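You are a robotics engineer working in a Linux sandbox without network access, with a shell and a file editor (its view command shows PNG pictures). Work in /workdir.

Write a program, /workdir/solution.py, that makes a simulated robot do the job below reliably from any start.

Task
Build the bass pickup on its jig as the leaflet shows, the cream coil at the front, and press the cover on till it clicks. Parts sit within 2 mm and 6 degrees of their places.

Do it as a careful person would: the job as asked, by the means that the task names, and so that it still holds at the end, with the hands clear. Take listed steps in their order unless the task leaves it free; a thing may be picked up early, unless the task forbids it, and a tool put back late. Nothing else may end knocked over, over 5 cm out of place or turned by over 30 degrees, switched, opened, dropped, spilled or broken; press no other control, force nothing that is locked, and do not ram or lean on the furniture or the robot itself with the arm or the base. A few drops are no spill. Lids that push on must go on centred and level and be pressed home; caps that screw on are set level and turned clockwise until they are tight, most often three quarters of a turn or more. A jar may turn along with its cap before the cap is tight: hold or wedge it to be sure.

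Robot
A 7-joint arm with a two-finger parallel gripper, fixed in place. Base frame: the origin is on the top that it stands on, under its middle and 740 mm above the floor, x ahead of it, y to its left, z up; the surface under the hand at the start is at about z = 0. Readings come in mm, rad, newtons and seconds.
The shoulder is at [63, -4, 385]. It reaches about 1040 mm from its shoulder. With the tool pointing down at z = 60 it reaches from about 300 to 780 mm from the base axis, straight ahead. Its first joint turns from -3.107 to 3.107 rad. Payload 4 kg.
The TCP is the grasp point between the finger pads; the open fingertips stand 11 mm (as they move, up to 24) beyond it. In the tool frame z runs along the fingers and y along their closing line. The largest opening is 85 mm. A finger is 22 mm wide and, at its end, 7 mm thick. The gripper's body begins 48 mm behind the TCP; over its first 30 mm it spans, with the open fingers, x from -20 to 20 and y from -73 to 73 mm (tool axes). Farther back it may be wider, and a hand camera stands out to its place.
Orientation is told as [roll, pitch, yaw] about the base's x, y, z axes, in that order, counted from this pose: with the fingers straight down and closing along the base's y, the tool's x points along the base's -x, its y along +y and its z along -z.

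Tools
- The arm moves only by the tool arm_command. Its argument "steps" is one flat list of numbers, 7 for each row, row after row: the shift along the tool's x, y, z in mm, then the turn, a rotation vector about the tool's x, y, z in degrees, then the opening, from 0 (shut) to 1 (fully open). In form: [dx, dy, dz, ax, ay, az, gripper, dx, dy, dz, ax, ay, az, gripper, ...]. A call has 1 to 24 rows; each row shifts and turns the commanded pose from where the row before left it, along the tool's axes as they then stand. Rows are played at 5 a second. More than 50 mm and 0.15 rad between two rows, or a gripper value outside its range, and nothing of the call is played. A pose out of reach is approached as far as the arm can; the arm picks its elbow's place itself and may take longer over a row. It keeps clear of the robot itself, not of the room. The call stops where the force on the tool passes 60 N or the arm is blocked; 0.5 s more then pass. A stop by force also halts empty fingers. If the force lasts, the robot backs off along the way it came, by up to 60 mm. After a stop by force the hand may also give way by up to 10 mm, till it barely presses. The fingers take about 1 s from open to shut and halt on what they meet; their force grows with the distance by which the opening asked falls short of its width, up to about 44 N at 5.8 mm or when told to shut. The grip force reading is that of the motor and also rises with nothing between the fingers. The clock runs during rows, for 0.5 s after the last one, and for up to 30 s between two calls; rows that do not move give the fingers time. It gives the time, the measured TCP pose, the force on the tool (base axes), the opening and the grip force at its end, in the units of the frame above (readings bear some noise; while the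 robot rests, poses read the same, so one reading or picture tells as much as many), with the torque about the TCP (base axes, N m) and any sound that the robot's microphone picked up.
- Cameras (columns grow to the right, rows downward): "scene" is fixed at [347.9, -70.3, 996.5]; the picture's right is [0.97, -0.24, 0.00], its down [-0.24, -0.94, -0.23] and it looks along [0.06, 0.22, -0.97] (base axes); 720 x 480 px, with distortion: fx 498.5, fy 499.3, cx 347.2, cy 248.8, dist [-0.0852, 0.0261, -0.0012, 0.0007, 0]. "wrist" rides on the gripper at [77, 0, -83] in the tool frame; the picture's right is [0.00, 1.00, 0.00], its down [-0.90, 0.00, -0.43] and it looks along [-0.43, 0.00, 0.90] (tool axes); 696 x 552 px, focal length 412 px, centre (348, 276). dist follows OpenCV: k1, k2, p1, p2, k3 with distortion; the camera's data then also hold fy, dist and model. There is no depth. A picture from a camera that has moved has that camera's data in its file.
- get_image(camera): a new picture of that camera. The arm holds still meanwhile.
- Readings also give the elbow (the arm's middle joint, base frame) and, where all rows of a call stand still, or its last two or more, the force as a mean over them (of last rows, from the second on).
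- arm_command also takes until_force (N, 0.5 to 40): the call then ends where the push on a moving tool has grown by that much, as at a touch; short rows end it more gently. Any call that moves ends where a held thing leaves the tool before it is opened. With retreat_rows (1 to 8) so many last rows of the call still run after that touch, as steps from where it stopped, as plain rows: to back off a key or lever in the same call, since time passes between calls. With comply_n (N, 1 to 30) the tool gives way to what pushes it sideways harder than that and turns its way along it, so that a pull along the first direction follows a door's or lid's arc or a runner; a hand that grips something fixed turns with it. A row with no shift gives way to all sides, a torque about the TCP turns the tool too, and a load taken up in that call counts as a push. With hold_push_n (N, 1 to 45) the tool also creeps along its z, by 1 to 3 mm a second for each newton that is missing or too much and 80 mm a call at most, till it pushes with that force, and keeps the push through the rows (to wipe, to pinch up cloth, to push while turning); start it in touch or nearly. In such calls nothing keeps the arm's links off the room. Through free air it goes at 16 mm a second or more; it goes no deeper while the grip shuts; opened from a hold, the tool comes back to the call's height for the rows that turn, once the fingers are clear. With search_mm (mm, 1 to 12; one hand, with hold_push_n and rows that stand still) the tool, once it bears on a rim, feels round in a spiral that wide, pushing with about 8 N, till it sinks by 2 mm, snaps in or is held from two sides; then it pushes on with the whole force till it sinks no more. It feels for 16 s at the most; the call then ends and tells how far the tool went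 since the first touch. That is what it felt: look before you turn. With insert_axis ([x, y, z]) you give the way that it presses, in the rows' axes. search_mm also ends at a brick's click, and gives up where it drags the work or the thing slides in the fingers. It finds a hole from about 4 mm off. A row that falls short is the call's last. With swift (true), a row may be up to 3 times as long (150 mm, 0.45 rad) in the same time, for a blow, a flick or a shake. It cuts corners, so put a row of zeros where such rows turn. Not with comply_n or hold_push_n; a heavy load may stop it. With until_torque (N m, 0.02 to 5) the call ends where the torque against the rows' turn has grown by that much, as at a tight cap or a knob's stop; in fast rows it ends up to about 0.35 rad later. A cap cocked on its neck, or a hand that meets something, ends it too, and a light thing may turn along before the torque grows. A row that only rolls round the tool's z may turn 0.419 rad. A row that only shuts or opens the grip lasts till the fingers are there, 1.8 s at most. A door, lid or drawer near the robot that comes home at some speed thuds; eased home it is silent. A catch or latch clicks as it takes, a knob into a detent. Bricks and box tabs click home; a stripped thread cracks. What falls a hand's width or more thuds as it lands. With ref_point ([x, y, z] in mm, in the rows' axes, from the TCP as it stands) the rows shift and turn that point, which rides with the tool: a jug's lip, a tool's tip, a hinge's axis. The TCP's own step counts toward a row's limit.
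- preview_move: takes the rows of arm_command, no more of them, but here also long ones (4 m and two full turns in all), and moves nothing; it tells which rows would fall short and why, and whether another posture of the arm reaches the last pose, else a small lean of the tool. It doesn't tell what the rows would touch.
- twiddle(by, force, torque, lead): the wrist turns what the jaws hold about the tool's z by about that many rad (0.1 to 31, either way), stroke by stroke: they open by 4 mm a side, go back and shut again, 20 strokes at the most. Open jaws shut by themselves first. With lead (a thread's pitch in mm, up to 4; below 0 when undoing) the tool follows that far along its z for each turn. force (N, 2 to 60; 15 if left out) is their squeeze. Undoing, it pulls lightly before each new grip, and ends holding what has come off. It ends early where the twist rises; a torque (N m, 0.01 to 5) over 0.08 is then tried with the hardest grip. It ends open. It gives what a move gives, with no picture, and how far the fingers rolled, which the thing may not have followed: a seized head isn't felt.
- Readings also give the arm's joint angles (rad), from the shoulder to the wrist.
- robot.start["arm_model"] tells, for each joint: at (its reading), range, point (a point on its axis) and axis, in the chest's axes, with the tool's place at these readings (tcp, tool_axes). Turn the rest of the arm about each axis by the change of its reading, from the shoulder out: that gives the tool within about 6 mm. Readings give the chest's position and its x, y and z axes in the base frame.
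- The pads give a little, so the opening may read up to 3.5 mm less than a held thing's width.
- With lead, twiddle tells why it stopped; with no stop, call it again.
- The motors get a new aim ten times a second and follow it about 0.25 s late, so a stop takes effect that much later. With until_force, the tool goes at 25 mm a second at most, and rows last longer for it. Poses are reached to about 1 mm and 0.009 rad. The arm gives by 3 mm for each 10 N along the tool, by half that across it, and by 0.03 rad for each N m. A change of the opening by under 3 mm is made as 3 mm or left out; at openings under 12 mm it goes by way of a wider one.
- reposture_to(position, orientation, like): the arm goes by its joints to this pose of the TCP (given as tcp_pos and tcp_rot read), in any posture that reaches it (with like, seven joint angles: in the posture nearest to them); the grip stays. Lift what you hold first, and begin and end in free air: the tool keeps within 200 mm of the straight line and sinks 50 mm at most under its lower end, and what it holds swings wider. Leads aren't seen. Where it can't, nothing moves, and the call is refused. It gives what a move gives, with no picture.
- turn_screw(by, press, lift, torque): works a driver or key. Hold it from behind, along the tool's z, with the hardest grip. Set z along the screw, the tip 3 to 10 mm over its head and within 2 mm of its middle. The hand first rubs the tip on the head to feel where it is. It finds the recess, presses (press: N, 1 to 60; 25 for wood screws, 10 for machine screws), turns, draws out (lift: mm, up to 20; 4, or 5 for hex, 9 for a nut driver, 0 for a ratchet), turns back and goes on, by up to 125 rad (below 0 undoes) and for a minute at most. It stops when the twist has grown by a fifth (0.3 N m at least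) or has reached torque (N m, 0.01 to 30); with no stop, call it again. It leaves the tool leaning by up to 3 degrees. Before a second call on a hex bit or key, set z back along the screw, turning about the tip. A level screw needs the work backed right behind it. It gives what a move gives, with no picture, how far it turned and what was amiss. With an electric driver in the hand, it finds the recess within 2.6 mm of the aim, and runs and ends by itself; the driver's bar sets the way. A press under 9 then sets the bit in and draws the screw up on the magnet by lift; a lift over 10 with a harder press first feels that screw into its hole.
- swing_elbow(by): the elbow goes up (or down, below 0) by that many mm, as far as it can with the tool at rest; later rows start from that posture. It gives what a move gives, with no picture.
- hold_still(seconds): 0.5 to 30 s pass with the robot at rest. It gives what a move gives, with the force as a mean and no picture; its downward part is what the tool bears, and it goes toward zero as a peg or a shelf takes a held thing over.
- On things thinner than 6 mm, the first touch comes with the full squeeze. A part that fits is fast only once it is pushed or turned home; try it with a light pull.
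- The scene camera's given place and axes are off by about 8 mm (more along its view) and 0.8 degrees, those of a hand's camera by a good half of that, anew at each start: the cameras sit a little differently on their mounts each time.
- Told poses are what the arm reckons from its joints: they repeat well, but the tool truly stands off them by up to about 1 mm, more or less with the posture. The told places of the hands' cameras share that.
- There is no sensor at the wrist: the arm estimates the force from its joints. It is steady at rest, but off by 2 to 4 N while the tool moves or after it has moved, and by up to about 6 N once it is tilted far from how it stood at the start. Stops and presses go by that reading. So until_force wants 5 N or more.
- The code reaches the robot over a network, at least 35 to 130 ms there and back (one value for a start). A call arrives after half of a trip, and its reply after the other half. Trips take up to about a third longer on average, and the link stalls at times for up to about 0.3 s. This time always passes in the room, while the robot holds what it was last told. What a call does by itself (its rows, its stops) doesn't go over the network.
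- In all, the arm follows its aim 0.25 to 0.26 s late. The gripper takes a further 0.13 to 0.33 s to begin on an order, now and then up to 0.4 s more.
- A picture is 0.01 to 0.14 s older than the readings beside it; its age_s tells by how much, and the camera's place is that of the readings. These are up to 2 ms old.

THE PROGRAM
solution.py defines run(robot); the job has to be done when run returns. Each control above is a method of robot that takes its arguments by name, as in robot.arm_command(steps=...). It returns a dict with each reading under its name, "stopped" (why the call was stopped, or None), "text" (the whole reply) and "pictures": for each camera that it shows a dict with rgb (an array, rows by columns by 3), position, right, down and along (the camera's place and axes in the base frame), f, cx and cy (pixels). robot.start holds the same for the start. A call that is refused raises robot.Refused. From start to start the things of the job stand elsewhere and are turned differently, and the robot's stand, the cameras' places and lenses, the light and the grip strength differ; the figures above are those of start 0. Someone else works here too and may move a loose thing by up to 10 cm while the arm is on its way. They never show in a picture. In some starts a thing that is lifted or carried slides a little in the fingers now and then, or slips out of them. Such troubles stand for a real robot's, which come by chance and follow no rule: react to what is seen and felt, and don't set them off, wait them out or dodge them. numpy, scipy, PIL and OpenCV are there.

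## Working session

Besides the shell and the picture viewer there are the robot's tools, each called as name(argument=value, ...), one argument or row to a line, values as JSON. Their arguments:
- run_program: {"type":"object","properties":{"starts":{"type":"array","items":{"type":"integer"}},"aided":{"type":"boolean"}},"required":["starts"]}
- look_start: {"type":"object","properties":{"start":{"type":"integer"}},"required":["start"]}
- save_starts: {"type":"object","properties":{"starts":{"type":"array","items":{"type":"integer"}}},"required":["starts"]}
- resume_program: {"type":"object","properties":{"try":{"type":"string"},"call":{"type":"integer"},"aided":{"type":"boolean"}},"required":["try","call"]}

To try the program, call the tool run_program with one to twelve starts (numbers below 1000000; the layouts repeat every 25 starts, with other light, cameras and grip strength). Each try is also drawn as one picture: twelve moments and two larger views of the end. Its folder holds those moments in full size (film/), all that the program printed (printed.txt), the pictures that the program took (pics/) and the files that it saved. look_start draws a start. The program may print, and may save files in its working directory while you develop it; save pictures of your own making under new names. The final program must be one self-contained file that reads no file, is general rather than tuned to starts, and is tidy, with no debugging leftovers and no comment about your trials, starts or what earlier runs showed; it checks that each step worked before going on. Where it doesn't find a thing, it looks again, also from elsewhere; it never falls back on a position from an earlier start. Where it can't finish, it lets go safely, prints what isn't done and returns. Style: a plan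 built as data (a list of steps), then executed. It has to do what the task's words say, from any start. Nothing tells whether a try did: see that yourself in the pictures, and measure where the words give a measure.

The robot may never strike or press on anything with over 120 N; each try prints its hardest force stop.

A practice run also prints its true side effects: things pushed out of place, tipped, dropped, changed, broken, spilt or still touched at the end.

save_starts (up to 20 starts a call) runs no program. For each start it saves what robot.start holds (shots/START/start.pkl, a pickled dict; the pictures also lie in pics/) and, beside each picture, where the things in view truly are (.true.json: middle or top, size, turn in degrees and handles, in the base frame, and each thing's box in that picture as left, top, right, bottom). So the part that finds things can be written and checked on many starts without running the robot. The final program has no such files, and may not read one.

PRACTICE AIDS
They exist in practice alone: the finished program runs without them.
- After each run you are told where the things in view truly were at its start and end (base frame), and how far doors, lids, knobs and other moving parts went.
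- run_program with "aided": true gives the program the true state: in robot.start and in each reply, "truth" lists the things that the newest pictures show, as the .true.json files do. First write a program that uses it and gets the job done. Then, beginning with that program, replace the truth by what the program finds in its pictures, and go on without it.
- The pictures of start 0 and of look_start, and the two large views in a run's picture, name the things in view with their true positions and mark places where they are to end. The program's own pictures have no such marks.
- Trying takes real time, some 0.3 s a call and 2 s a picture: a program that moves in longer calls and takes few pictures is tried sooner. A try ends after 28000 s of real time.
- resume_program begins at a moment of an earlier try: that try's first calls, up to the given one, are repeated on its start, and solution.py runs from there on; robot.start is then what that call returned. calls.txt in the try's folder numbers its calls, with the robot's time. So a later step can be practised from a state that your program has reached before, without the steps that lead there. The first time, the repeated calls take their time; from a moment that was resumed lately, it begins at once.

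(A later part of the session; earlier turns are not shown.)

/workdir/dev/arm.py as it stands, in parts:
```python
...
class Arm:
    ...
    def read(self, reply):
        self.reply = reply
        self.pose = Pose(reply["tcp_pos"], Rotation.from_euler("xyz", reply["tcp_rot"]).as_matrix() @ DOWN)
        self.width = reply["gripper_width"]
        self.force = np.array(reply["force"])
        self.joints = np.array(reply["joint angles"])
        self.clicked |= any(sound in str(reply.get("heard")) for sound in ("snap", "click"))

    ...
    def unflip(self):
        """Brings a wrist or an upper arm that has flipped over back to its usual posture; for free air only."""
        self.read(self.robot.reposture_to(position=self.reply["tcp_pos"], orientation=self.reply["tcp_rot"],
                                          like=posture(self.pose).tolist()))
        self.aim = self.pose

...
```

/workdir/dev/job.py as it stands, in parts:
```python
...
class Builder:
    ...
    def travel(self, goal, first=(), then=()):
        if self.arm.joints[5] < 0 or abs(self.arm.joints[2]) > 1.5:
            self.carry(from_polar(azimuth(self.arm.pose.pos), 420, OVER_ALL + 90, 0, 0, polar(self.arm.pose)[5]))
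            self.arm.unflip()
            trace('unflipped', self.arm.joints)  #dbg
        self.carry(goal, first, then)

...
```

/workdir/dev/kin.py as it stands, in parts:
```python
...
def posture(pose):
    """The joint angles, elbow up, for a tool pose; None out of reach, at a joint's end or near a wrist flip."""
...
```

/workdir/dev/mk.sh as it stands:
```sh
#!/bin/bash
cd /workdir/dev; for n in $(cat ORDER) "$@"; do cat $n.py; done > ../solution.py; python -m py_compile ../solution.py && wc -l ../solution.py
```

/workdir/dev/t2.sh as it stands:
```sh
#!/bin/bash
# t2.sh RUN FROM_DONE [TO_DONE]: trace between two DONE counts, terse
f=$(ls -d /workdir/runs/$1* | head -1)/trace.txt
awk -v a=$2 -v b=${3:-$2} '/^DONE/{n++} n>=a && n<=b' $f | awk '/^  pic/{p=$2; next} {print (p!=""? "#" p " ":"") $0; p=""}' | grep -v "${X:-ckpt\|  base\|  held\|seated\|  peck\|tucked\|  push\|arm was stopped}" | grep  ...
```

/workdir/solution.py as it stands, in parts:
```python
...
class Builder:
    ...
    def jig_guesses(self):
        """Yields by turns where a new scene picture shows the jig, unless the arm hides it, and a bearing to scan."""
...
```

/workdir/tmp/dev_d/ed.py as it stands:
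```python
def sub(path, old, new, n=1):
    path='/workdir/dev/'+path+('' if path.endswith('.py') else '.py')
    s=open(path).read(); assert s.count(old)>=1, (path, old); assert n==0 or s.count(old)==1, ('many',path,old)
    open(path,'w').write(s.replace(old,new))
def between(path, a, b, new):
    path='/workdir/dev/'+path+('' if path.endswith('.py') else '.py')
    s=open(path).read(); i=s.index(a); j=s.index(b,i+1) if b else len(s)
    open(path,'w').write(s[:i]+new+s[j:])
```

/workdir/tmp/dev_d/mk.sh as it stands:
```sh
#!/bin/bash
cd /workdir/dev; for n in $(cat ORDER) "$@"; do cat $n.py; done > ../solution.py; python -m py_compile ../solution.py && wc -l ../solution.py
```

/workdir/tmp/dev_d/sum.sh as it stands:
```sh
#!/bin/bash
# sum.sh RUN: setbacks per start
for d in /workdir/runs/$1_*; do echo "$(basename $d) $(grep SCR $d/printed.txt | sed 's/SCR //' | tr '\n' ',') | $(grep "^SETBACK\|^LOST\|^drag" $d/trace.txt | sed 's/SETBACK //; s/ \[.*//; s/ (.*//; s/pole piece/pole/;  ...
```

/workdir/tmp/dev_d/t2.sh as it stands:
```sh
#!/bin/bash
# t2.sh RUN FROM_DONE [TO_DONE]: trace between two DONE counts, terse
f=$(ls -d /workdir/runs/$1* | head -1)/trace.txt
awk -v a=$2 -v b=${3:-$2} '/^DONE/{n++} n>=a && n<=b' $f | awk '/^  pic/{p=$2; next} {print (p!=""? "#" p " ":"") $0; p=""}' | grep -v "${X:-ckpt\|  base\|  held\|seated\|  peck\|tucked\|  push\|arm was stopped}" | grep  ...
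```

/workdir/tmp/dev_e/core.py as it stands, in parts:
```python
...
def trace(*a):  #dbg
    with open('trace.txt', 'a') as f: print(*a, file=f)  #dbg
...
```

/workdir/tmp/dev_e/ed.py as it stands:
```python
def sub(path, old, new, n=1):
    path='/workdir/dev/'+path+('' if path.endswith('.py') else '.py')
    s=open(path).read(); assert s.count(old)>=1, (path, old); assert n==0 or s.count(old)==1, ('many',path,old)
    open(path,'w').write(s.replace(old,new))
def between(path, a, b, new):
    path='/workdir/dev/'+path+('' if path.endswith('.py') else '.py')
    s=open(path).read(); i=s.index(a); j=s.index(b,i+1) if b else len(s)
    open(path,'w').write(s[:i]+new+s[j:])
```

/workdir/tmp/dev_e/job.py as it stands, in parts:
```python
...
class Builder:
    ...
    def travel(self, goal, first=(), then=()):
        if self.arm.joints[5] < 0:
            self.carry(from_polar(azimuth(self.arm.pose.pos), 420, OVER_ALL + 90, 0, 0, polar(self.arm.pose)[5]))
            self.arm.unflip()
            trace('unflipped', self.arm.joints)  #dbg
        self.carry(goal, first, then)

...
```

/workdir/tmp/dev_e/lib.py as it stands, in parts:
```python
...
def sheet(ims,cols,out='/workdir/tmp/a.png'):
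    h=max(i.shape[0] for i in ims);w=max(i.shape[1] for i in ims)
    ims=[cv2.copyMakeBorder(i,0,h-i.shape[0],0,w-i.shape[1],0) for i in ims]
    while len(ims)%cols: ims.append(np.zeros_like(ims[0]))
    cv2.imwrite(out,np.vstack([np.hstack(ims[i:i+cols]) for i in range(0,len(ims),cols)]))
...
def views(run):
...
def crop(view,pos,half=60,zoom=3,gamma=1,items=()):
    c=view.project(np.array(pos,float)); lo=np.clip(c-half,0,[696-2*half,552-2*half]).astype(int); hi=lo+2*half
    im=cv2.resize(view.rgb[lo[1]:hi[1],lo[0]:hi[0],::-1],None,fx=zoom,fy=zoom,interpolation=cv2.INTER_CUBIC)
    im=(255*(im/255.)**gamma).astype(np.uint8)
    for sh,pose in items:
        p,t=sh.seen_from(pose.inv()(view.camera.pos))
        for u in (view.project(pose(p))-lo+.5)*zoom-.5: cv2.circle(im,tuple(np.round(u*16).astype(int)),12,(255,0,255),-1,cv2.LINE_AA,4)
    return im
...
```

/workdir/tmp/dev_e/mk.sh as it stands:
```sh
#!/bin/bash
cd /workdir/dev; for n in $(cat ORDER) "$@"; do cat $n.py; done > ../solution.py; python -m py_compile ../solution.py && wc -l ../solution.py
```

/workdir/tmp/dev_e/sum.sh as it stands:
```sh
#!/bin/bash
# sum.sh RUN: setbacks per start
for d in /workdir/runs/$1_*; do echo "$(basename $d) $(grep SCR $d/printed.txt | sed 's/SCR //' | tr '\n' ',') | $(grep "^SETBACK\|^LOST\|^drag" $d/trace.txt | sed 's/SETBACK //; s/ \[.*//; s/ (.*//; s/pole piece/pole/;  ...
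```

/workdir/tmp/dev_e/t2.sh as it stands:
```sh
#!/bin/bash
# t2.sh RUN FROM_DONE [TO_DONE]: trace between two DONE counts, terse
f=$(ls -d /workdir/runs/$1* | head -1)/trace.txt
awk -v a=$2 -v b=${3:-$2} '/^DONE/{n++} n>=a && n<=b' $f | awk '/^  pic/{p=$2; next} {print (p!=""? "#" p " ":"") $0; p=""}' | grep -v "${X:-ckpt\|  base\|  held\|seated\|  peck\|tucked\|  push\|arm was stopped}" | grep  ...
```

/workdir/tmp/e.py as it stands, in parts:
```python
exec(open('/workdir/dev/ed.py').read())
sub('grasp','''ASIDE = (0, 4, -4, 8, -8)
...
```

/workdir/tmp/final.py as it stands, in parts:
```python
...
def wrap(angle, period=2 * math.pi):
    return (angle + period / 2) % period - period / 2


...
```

resume_program(
  try="060_start275",
  call=31,
)

```text
start 275: the program ran to its end; ended at 83 s after 0 calls; force stops 0; side effects: none; picture: runs/063_start275/film.png
truly, at the start (base frame, mm): pickup base plate middle [604.0, 163.0, 22.0], turned 151.0 degrees; maple spacer middle [143.0, 305.0, 14.0], turned 8.0 degrees; cream coil middle [494.0, 333.0, 6.0], turned 1.0 degrees; maple spacer middle [133.0, 372.0, 14.0], turned 8.0 degrees; black coil middle [389.0, 322.0, 6.0], turned 36.0 degrees; pole piece middle [257.0, 321.0, 12.0], turned 22.0 degrees; pole piece middle [291.0, 153.0, 12.0], turned 144.0 degrees; pole piece middle [364.0, 389.0, 12.0], turned 21.0 degrees; pole piece middle [342.0, 94.0, 12.0], turned -95.0 degrees; pole piece middle [273.0, 106.0, 12.0], turned -124.0 degrees; pole piece middle [310.0, 387.0, 12.0], turned -11.0 degrees; pole piece middle [474.0, 385.0, 12.0], turned -45.0 degrees; pole piece middle [303.0, 313.0, 12.0], turned 65.0 degrees; pickup cover middle [518.0, 271.0, 12.0], turned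 -9.0 degrees; plate block middle [535.0, 157.0, 8.0], turned 31.0 degrees; pole block middle [144.0, 200.0, 8.0], turned 0.0 degrees
truly, at the end (base frame, mm): pickup base plate middle [604.0, 163.0, 22.0], turned 151.0 degrees; ceramic bar middle [214.0, 81.0, 5.0], turned -139.0 degrees; maple spacer middle [143.0, 305.0, 14.0], turned 8.0 degrees; cream coil middle [494.0, 333.0, 6.0], turned 1.0 degrees; maple spacer middle [133.0, 372.0, 14.0], turned 8.0 degrees; black coil middle [389.0, 322.0, 6.0], turned 36.0 degrees; pole piece middle [257.0, 321.0, 12.0], turned 22.0 degrees; pole piece middle [291.0, 153.0, 12.0], turned 144.0 degrees; pole piece middle [364.0, 389.0, 12.0], turned 21.0 degrees; pole piece middle [342.0, 94.0, 12.0], turned -95.0 degrees; pole piece middle [273.0, 106.0, 12.0], turned -124.0 degrees; pole piece middle [310.0, 387.0, 12.0], turned -11.0 degrees; pole piece middle [303.0, 313.0, 12.0], turned 65.0 degrees; pickup cover middle [518.0, 271.0, 12.0], turned -9.0 degrees; plate block middle [535.0, 157.0, 8.0], turned 31.0 degrees
CRASH
```

```bash
cd /workdir; tail -5 runs/063_start275/trace.txt; cat > dev/x12.py <<'E'
_init = Builder.__init__  #dbg
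def init_j(self, robot):  #dbg
    r = dict(robot.hold_still(seconds=0.5)); r['pictures'] = robot.get_image(camera='wrist')['pictures']; robot.start = r  #dbg
    trace('joints', r['joint angles'])  #dbg
    _init(self, robot)  #dbg
Builder.__init__ = init_j  #dbg
E
dev/mk.sh x11 x12
```

```text
  File "solution.py", line 854, in __init__
    self.mount = self.pose.inv() @ camera_of(robot.start["pictures"]["wrist"])
                                             ~~~~~~~~~~~~~~~~~~~~~~~^^^^^^^^^
KeyError: 'wrist'

1926 ../solution.py
```

resume_program(
  try="060_start275",
  call=31,
)

```text
start 275: the program ran to its end; ended at 147 s after 59 calls; force stops 0; side effects: none; picture: runs/064_start275/film.png
truly, at the start (base frame, mm): pickup base plate middle [604.0, 163.0, 22.0], turned 151.0 degrees; maple spacer middle [143.0, 305.0, 14.0], turned 8.0 degrees; cream coil middle [494.0, 333.0, 6.0], turned 1.0 degrees; maple spacer middle [133.0, 372.0, 14.0], turned 8.0 degrees; black coil middle [389.0, 322.0, 6.0], turned 36.0 degrees; pole piece middle [257.0, 321.0, 12.0], turned 22.0 degrees; pole piece middle [291.0, 153.0, 12.0], turned 144.0 degrees; pole piece middle [364.0, 389.0, 12.0], turned 21.0 degrees; pole piece middle [342.0, 94.0, 12.0], turned -95.0 degrees; pole piece middle [273.0, 106.0, 12.0], turned -124.0 degrees; pole piece middle [310.0, 387.0, 12.0], turned -11.0 degrees; pole piece middle [474.0, 385.0, 12.0], turned -45.0 degrees; pole piece middle [303.0, 313.0, 12.0], turned 65.0 degrees; pickup cover middle [518.0, 271.0, 12.0], turned -9.0 degrees; plate block middle [535.0, 157.0, 8.0], turned 31.0 degrees; pole block middle [144.0, 200.0, 8.0], turned 0.0 degrees
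truly, at the end (base frame, mm): pickup base plate middle [604.0, 163.0, 22.0], turned 151.0 degrees; ceramic bar middle [214.0, 81.0, 5.0], turned -139.0 degrees; maple spacer middle [143.0, 305.0, 14.0], turned 8.0 degrees; cream coil middle [494.0, 333.0, 6.0], turned 1.0 degrees; maple spacer middle [133.0, 372.0, 14.0], turned 8.0 degrees; black coil middle [389.0, 322.0, 6.0], turned 36.0 degrees; pole piece middle [257.0, 321.0, 12.0], turned 22.0 degrees; pole piece middle [291.0, 153.0, 12.0], turned 144.0 degrees; pole piece middle [364.0, 389.0, 12.0], turned 21.0 degrees; pole piece middle [342.0, 94.0, 12.0], turned -95.0 degrees; pole piece middle [273.0, 106.0, 12.0], turned -124.0 degrees; pole piece middle [310.0, 387.0, 12.0], turned -11.0 degrees; pole piece middle [303.0, 313.0, 12.0], turned 65.0 degrees; pickup cover middle [518.0, 271.0, 12.0], turned -9.0 degrees; plate block middle [535.0, 157.0, 8.0], turned 31.0 degrees
Not done: base plate onto the jig's pins
```

```bash
cd /workdir; head -30 runs/064_start275/trace.txt | cut -c1-260
```

```text
joints [3.063, -0.621, -3.056, 1.306, -0.063, 1.216, 0.099]
scene [(np.float64(0.35571789741516113), '(-52.50 455.00 0.00 | 0.00 0.00 0.00)')]
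SETBACK refused ll
    r = getattr(self.robot, name)(**k); self.n += 1  #dbg
    return self._answer()
           ~~~~~~~~~~~~^^
Refused: it found no way there; nothing moved

scene [(np.float64(0.35644760727882385), '(-55.00 455.00 0.00 | 0.00 0.00 176.00)')]
SETBACK refused ll
    r = getattr(self.robot, name)(**k); self.n += 1  #dbg
    return self._answer()
           ~~~~~~~~~~~~^^
Refused: it found no way there; nothing moved

scene [(np.float64(0.35721343755722046), '(-55.00 455.00 0.00 | 0.00 0.00 176.00)')]
SETBACK refused ll
    r = getattr(self.robot, name)(**k); self.n += 1  #dbg
    return self._answer()
           ~~~~~~~~~~~~^^
Refused: it found no way there; nothing moved
```

```bash
cd /workdir; cat > tmp/ed1.py <<'E'
exec(open('/workdir/dev/ed.py').read())
sub('job','''        if self.arm.joints[5] < 0 or abs(self.arm.joints[2]) > 1.5:''','''        if self.arm.joints[5] < 0:''')
sub('arm','''"""Brings a wrist or an upper arm that has flipped over back to its usual posture; for free air only."""
        self.read(self.robot.reposture_to(position=self.reply["tcp_pos"], orientation=self.reply["tcp_rot"],
                                          like=posture(self.pose).tolist()))
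''','''"""Brings a wrist that has flipped over back to its usual posture, if there is a way; for free air only."""
        with contextlib.suppress(self.robot.Refused):
            self.read(self.robot.reposture_to(position=self.reply["tcp_pos"], orientation=self.reply["tcp_rot"],
                                              like=posture(self.pose).tolist()))
''')
E
python tmp/ed1.py; W=400 dev/sum.sh 060; W=150 dev/t2.sh 060_start273 0 0 | grep -v stock | head -50
```

```text
060_start266 pole on coil,plate on bar,pole in cover, | 3 no way to grasp bar;drag bar;no way to grasp bar;
060_start267 pole in block,bar on slotted,plate on board, | 
060_start268 bar on coil,pole in cover,plate on board, | arm was stopped on its way;LOST bar;flat spacer is not where it was;
060_start269 pole in block,pole on coil,plate on board, | cream coil is not where it was;
060_start270 bar on board,pole on coil,pole in block, | 
060_start271 bar on board,pole in block,pole on coil, | bar does not go in;
060_start272 plate on board,pole in block,pole in cover, | 
060_start273 plate on board,pole in cover,bar on slotted, | base plate does not go in;base plate is not where it was;2 base plate does not go in;lying pole is not where it was;2 fingers missed pole;
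060_start274 pole on coil,plate on bar,pole in block, | no way to grasp bar;pole does not go in;lying pole is not where it was;
060_start275 plate on bar,pole in cover,pole on coil, | 14 jig is not in sight;
#0 find jig (601.4 -279.7 0 | 0 0 134.9) 0.8255406760982767 (0 1.9 -4.1 | 0 0 0)
#19 jig (600.0 -275.5 -0.8 | 0 0 -44.9) 0.7667757251279615 mount (-2.3 3.5 -1.9 | -0.1 0 0) leaflet (91.3 174.3 0.8 | 0 0 -1.5) 0.0072658383 0.0190618
 press [ 0.6 -0.1 1.01] [-1.3 -0.5 2.8]
 press [ 0.7 -0.1 0.91] [-3.6 0.5 8. ]
felt 0.10779141752169319 -0.699453668719599
 again (600.0 -275.5 -0.7 | 0 0 -44.9) 0.7666835849039996
leaflet (122.4 175.2 0.7 | 0 0 -1.5)
#20 again base plate [((0.7), '(674.5 -268.0 8.6 | 14.8 2.6 124.6)', )]
take base plate tool (687.6 -258.1 25.2 | 2.7 -14.8 -146.0) 81.4 85 T
 shut (-0.3 0 0.7 | -0.3 -0.1 0.2) 81.5 30.1
!! the base plate does not go in
aside (359.6 -289.7 -0.7 | 0 0 45.9)
 down [ 0.7 -0.9 0.88] [-0.4 -0.5 -1.5]
#27 again base plate [((0.7), '(361.6 -292.4 -0.6 | 0 0 46.1)', F)]
!! the base plate is not where it was
#32 again base plate [((0.8), '(361.7 -292.7 -0.5 | 0 0 -133.8)', F)]
take base plate tool (370.0 -300.7 19.7 | -0.1 0.1 136.0) 81.4 85 T
 shut (-0.4 0.2 0.6 | 0.1 0.2 -0.1) 81.5 30.4
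!! the base plate does not go in
aside (359.6 -289.7 -0.7 | 0 0 -134.0)
 down [0.2 0.6 1.86] [-0.4 -1.8 -1.9]
#39 again base plate [((0.7), '(360.6 -290.4 -0.7 | 0 0 -133.9)', F)]
take base plate tool (368.2 -297.2 19.5 | 0 0 136.0) 81.4 85 T
 shut (0 0.6 0.5 | 0.1 0.1 0) 81.5 30.6
!! the base plate does not go in
aside (557.7 -487.7 -0.7 | 0 0 -164.4)
 down [ 1.1 -1.0 0.04] [-0.6 -0.7 -1.9]
#58 again base plate [((0.8), '(558.8 -489.4 -0.7 | -0.3 0 -164.3)', )]
take base plate tool (561.9 -500.7 19.4 | 0 -0.3 105.6) 81.4 85 T
 shut (-0.4 0 1.5 | -0.1 0 0.1) 81.5 30.2
```

```bash
cd /workdir; X='ckpt' W=150 dev/t2.sh 060_start273 0 0 | sed -n 8,130p | grep -v "stock \(pole\|spacer\|tray\|cream\|black\|cover\|.*block\)"
```

```text
 stock base plate 0.6 (674.5 -267.7 8.5 | 14.7 2.6 124.6)
 stock bar 0.6 (588.9 -147.2 7.6 | 0.3 10.5 -39.0)
 stock lying pole 0.5 (540.5 -133.8 12.1 | 0 0 -45.1)
#20 again base plate [((0.7), '(674.5 -268.0 8.6 | 14.8 2.6 124.6)', )]
take base plate tool (687.6 -258.1 25.2 | 2.7 -14.8 -146.0) 81.4 85 T
 shut (-0.3 0 0.7 | -0.3 -0.1 0.2) 81.5 30.1
#21 held (0 0 -0.2 | 0 0.1 -0.3) 0.73
 base [-0.1 -0.1 -0.26] (0 -0.2 -0.2 | 0 0 0) 0.75
 peck (0, 0) [1.4 1.2 7.12] [-0.2 -1.6 -0.9]
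 peck (-0.7, 0) [0.5 0.1 6.12] [ 0.7 -2.4 -2.2]
 peck (0.7, 0) [1.5 0.4 5.02] [-0.3 -4. -0.6]
 peck (0, 0.6) [0.7 0.7 5.02] [ 3. -1.5 -1. ]
 peck (0, -0.6) [1.4 0.6 4.92] [ 1.8 -1.3 -0.6]
 peck (-1.4, 0) [1.0 0.9 4.42] [ 2.6 -0.2 -1.6]
 peck (1.4, 0) [0.9 0.7 4.82] [ 0. -1.4 0.5]
 peck (-0.8, 0.7) [1.0 0.6 4.52] [ 2.7 0.6 -0.3]
 peck (-0.8, -0.7) [ 1.0 -0.9 6.72] [ 0.7 0.3 -0.6]
 peck (0.8, 0.7) [0.8 0.7 4.52] [ 2.5 -1.4 -0.7]
 peck (0.8, -0.7) [1.7 0.5 4.82] [ 0. -1. -0.1]
 peck (-2.2, 0) [-0.9 -1.8 7.52] [ 0.2 -0.8 -1.1]
 peck (2.2, 0) [1.8 1.7 4.32] [-0.1 -2.4 -0.6]
!! the base plate does not go in
#22 held (0 1.8 -0.7 | 1.2 0 0.1) 0.39
aside (359.6 -289.7 -0.7 | 0 0 45.9)
 down [ 0.7 -0.9 0.88] [-0.4 -0.5 -1.5]
 stock lying pole 0.5 (540.5 -133.8 12.1 | 0 0 -45.1)
 stock base plate 1.0 (360.1 -290.7 -0.7 | 0 0 46.2)
 stock bar 0.5 (588.8 -146.8 7.2 | 1.7 10.1 -39.5)
#27 again base plate [((0.7), '(361.6 -292.4 -0.6 | 0 0 46.1)', F)]
!! the base plate is not where it was
 stock lying pole 0.5 (540.5 -133.8 12.1 | 0 0 -45.1)
 stock bar 0.5 (588.8 -146.8 7.2 | 1.7 10.1 -39.5)
 stock base plate 0.6 (361.7 -292.6 -0.5 | 0.1 0.1 -133.9)
#32 again base plate [((0.8), '(361.7 -292.7 -0.5 | 0 0 -133.8)', F)]
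take base plate tool (370.0 -300.7 19.7 | -0.1 0.1 136.0) 81.4 85 T
 shut (-0.4 0.2 0.6 | 0.1 0.2 -0.1) 81.5 30.4
#33 held (0 0 -0.2 | 0.1 0 0.1) 0.74
 base [-0.1 0 -0.34] (0 -0.1 -0.3 | 0 0 0) 0.74
 peck (0, 0) [0.7 1.1 4.71] [-1.6 -0.3 -1.8]
 peck (-0.7, 0) [0.9 0.5 5.11] [ 0.1 -0.3 -0.9]
 peck (0.7, 0) [0.4 1.0 5.01] [ 0.1 -0.3 -2.1]
 peck (0, 0.6) [0.7 0.8 4.71] [ 1.7 -2.2 -2.2]
 peck (0, -0.6) [1.3 0.6 4.81] [-0.7 -2.6 -0.5]
 peck (-1.4, 0) [1.2 0.4 4.91] [ 1.4 -0.2 -0.3]
 peck (1.4, 0) [1.4 0.7 4.71] [-0.4 -3.4 0.1]
 peck (-0.8, 0.7) [0.6 1.2 5.11] [ 2.3 -1.3 -0.5]
 peck (-0.8, -0.7) [1.3 0 5.31] [ 3. -0.5 0. ]
 peck (0.8, 0.7) [0.8 0.9 4.61] [ 1.8 -2.2 -2.3]
 peck (0.8, -0.7) [1.3 0.4 4.61] [-1.2 -0.7 -0.8]
 peck (-2.2, 0) [-1.3 -1.6 7.61] [-1.6 -0.9 0.1]
 peck (2.2, 0) [1.8 1.9 4.11] [-1.3 -1.1 -1. ]
!! the base plate does not go in
#34 held (0 -1.4 -0.1 | -1.3 0 0.1) 0.39
aside (359.6 -289.7 -0.7 | 0 0 -134.0)
 down [0.2 0.6 1.86] [-0.4 -1.8 -1.9]
 stock lying pole 0.5 (540.5 -133.8 12.1 | 0 0 -45.1)
 stock base plate 1.0 (359.8 -289.1 -0.7 | 0 0 -133.9)
 stock bar 0.5 (588.5 -146.7 7.0 | 1.7 10.3 -39.5)
#39 again base plate [((0.7), '(360.6 -290.4 -0.7 | 0 0 -133.9)', F)]
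```

```bash
cd /workdir; X='ckpt' W=150 dev/t2.sh 060_start273 0 0 | sed -n 75,130p | grep -v "stock"; cat > tmp/v.py <<'E'
exec(open('/workdir/dev/lib.py').read())
V,L=views('060_start273')
j=L[0]['jig']
sheet([crop(V[k],j((0,0,35)),half=h,zoom=z,gamma=.8) for k,h,z in ((3,120,2),(21,240,1),(22,240,1),(33,240,1),(34,240,1),(59,240,1))],3)
E
python tmp/v.py
```

```text
#32 again base plate [((0.8), '(361.7 -292.7 -0.5 | 0 0 -133.8)', F)]
take base plate tool (370.0 -300.7 19.7 | -0.1 0.1 136.0) 81.4 85 T
 shut (-0.4 0.2 0.6 | 0.1 0.2 -0.1) 81.5 30.4
#33 held (0 0 -0.2 | 0.1 0 0.1) 0.74
 base [-0.1 0 -0.34] (0 -0.1 -0.3 | 0 0 0) 0.74
 peck (0, 0) [0.7 1.1 4.71] [-1.6 -0.3 -1.8]
 peck (-0.7, 0) [0.9 0.5 5.11] [ 0.1 -0.3 -0.9]
 peck (0.7, 0) [0.4 1.0 5.01] [ 0.1 -0.3 -2.1]
 peck (0, 0.6) [0.7 0.8 4.71] [ 1.7 -2.2 -2.2]
 peck (0, -0.6) [1.3 0.6 4.81] [-0.7 -2.6 -0.5]
 peck (-1.4, 0) [1.2 0.4 4.91] [ 1.4 -0.2 -0.3]
 peck (1.4, 0) [1.4 0.7 4.71] [-0.4 -3.4 0.1]
 peck (-0.8, 0.7) [0.6 1.2 5.11] [ 2.3 -1.3 -0.5]
 peck (-0.8, -0.7) [1.3 0 5.31] [ 3. -0.5 0. ]
 peck (0.8, 0.7) [0.8 0.9 4.61] [ 1.8 -2.2 -2.3]
 peck (0.8, -0.7) [1.3 0.4 4.61] [-1.2 -0.7 -0.8]
 peck (-2.2, 0) [-1.3 -1.6 7.61] [-1.6 -0.9 0.1]
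 peck (2.2, 0) [1.8 1.9 4.11] [-1.3 -1.1 -1. ]
!! the base plate does not go in
#34 held (0 -1.4 -0.1 | -1.3 0 0.1) 0.39
aside (359.6 -289.7 -0.7 | 0 0 -134.0)
 down [0.2 0.6 1.86] [-0.4 -1.8 -1.9]
#39 again base plate [((0.7), '(360.6 -290.4 -0.7 | 0 0 -133.9)', F)]
```

View /workdir/tmp/a.png

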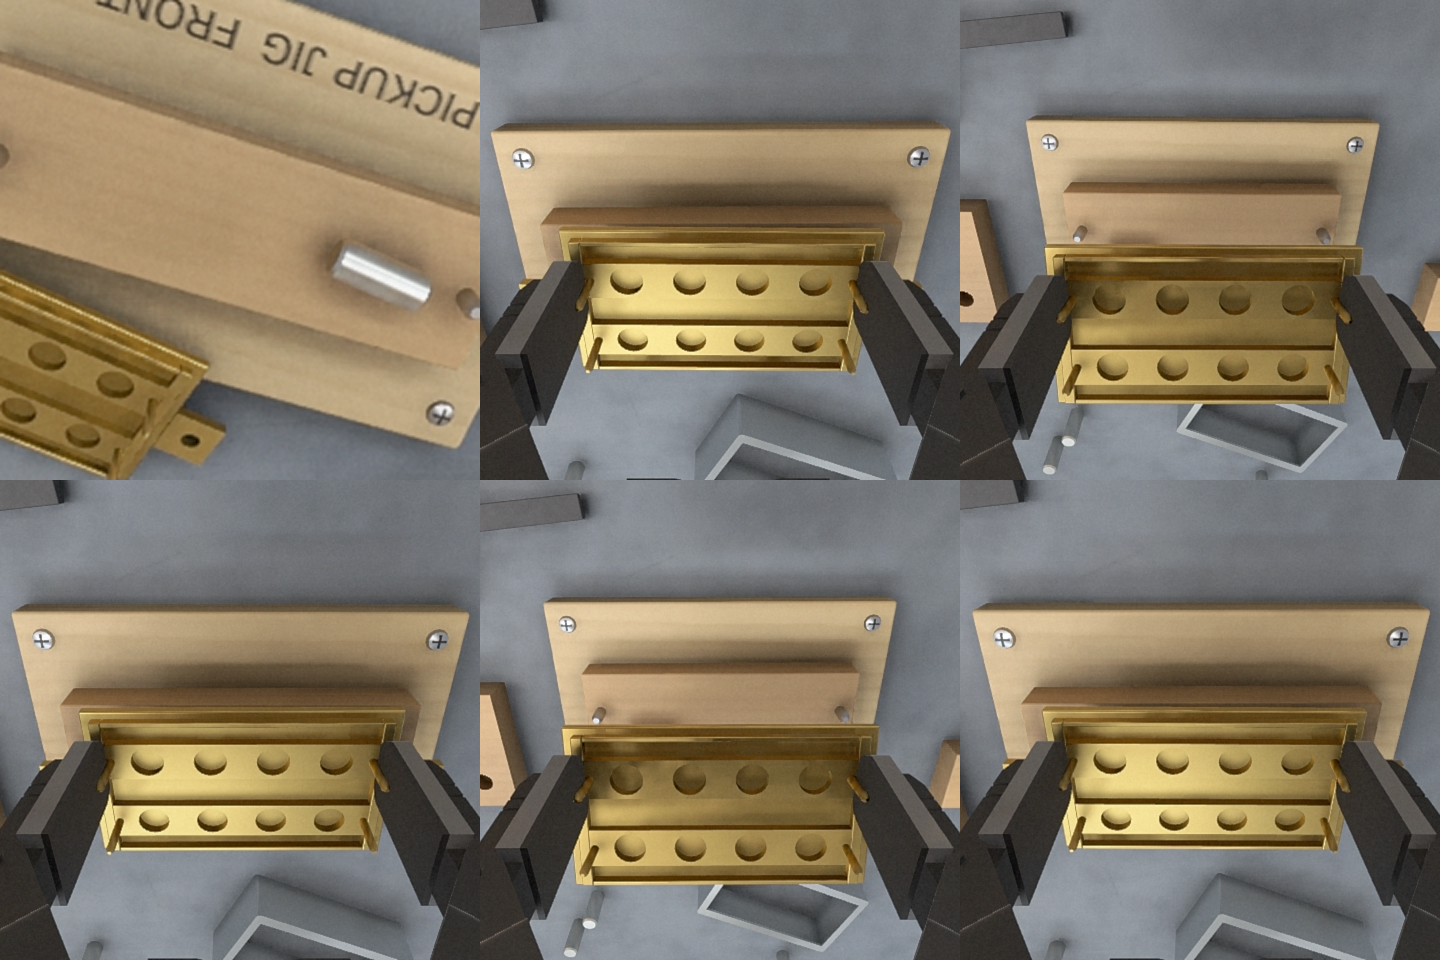

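```bash
cd /workdir; python dev/final.py; cp solution.py tmp/final_e.py; rm -rf tmp/dev_e; cp -r dev tmp/dev_e
```

```text
unused run 1857
unused numpy 18
unused lower 1648
unused tuck_in 1652
unused snap_on 1667
1866 lines; long: 0
```

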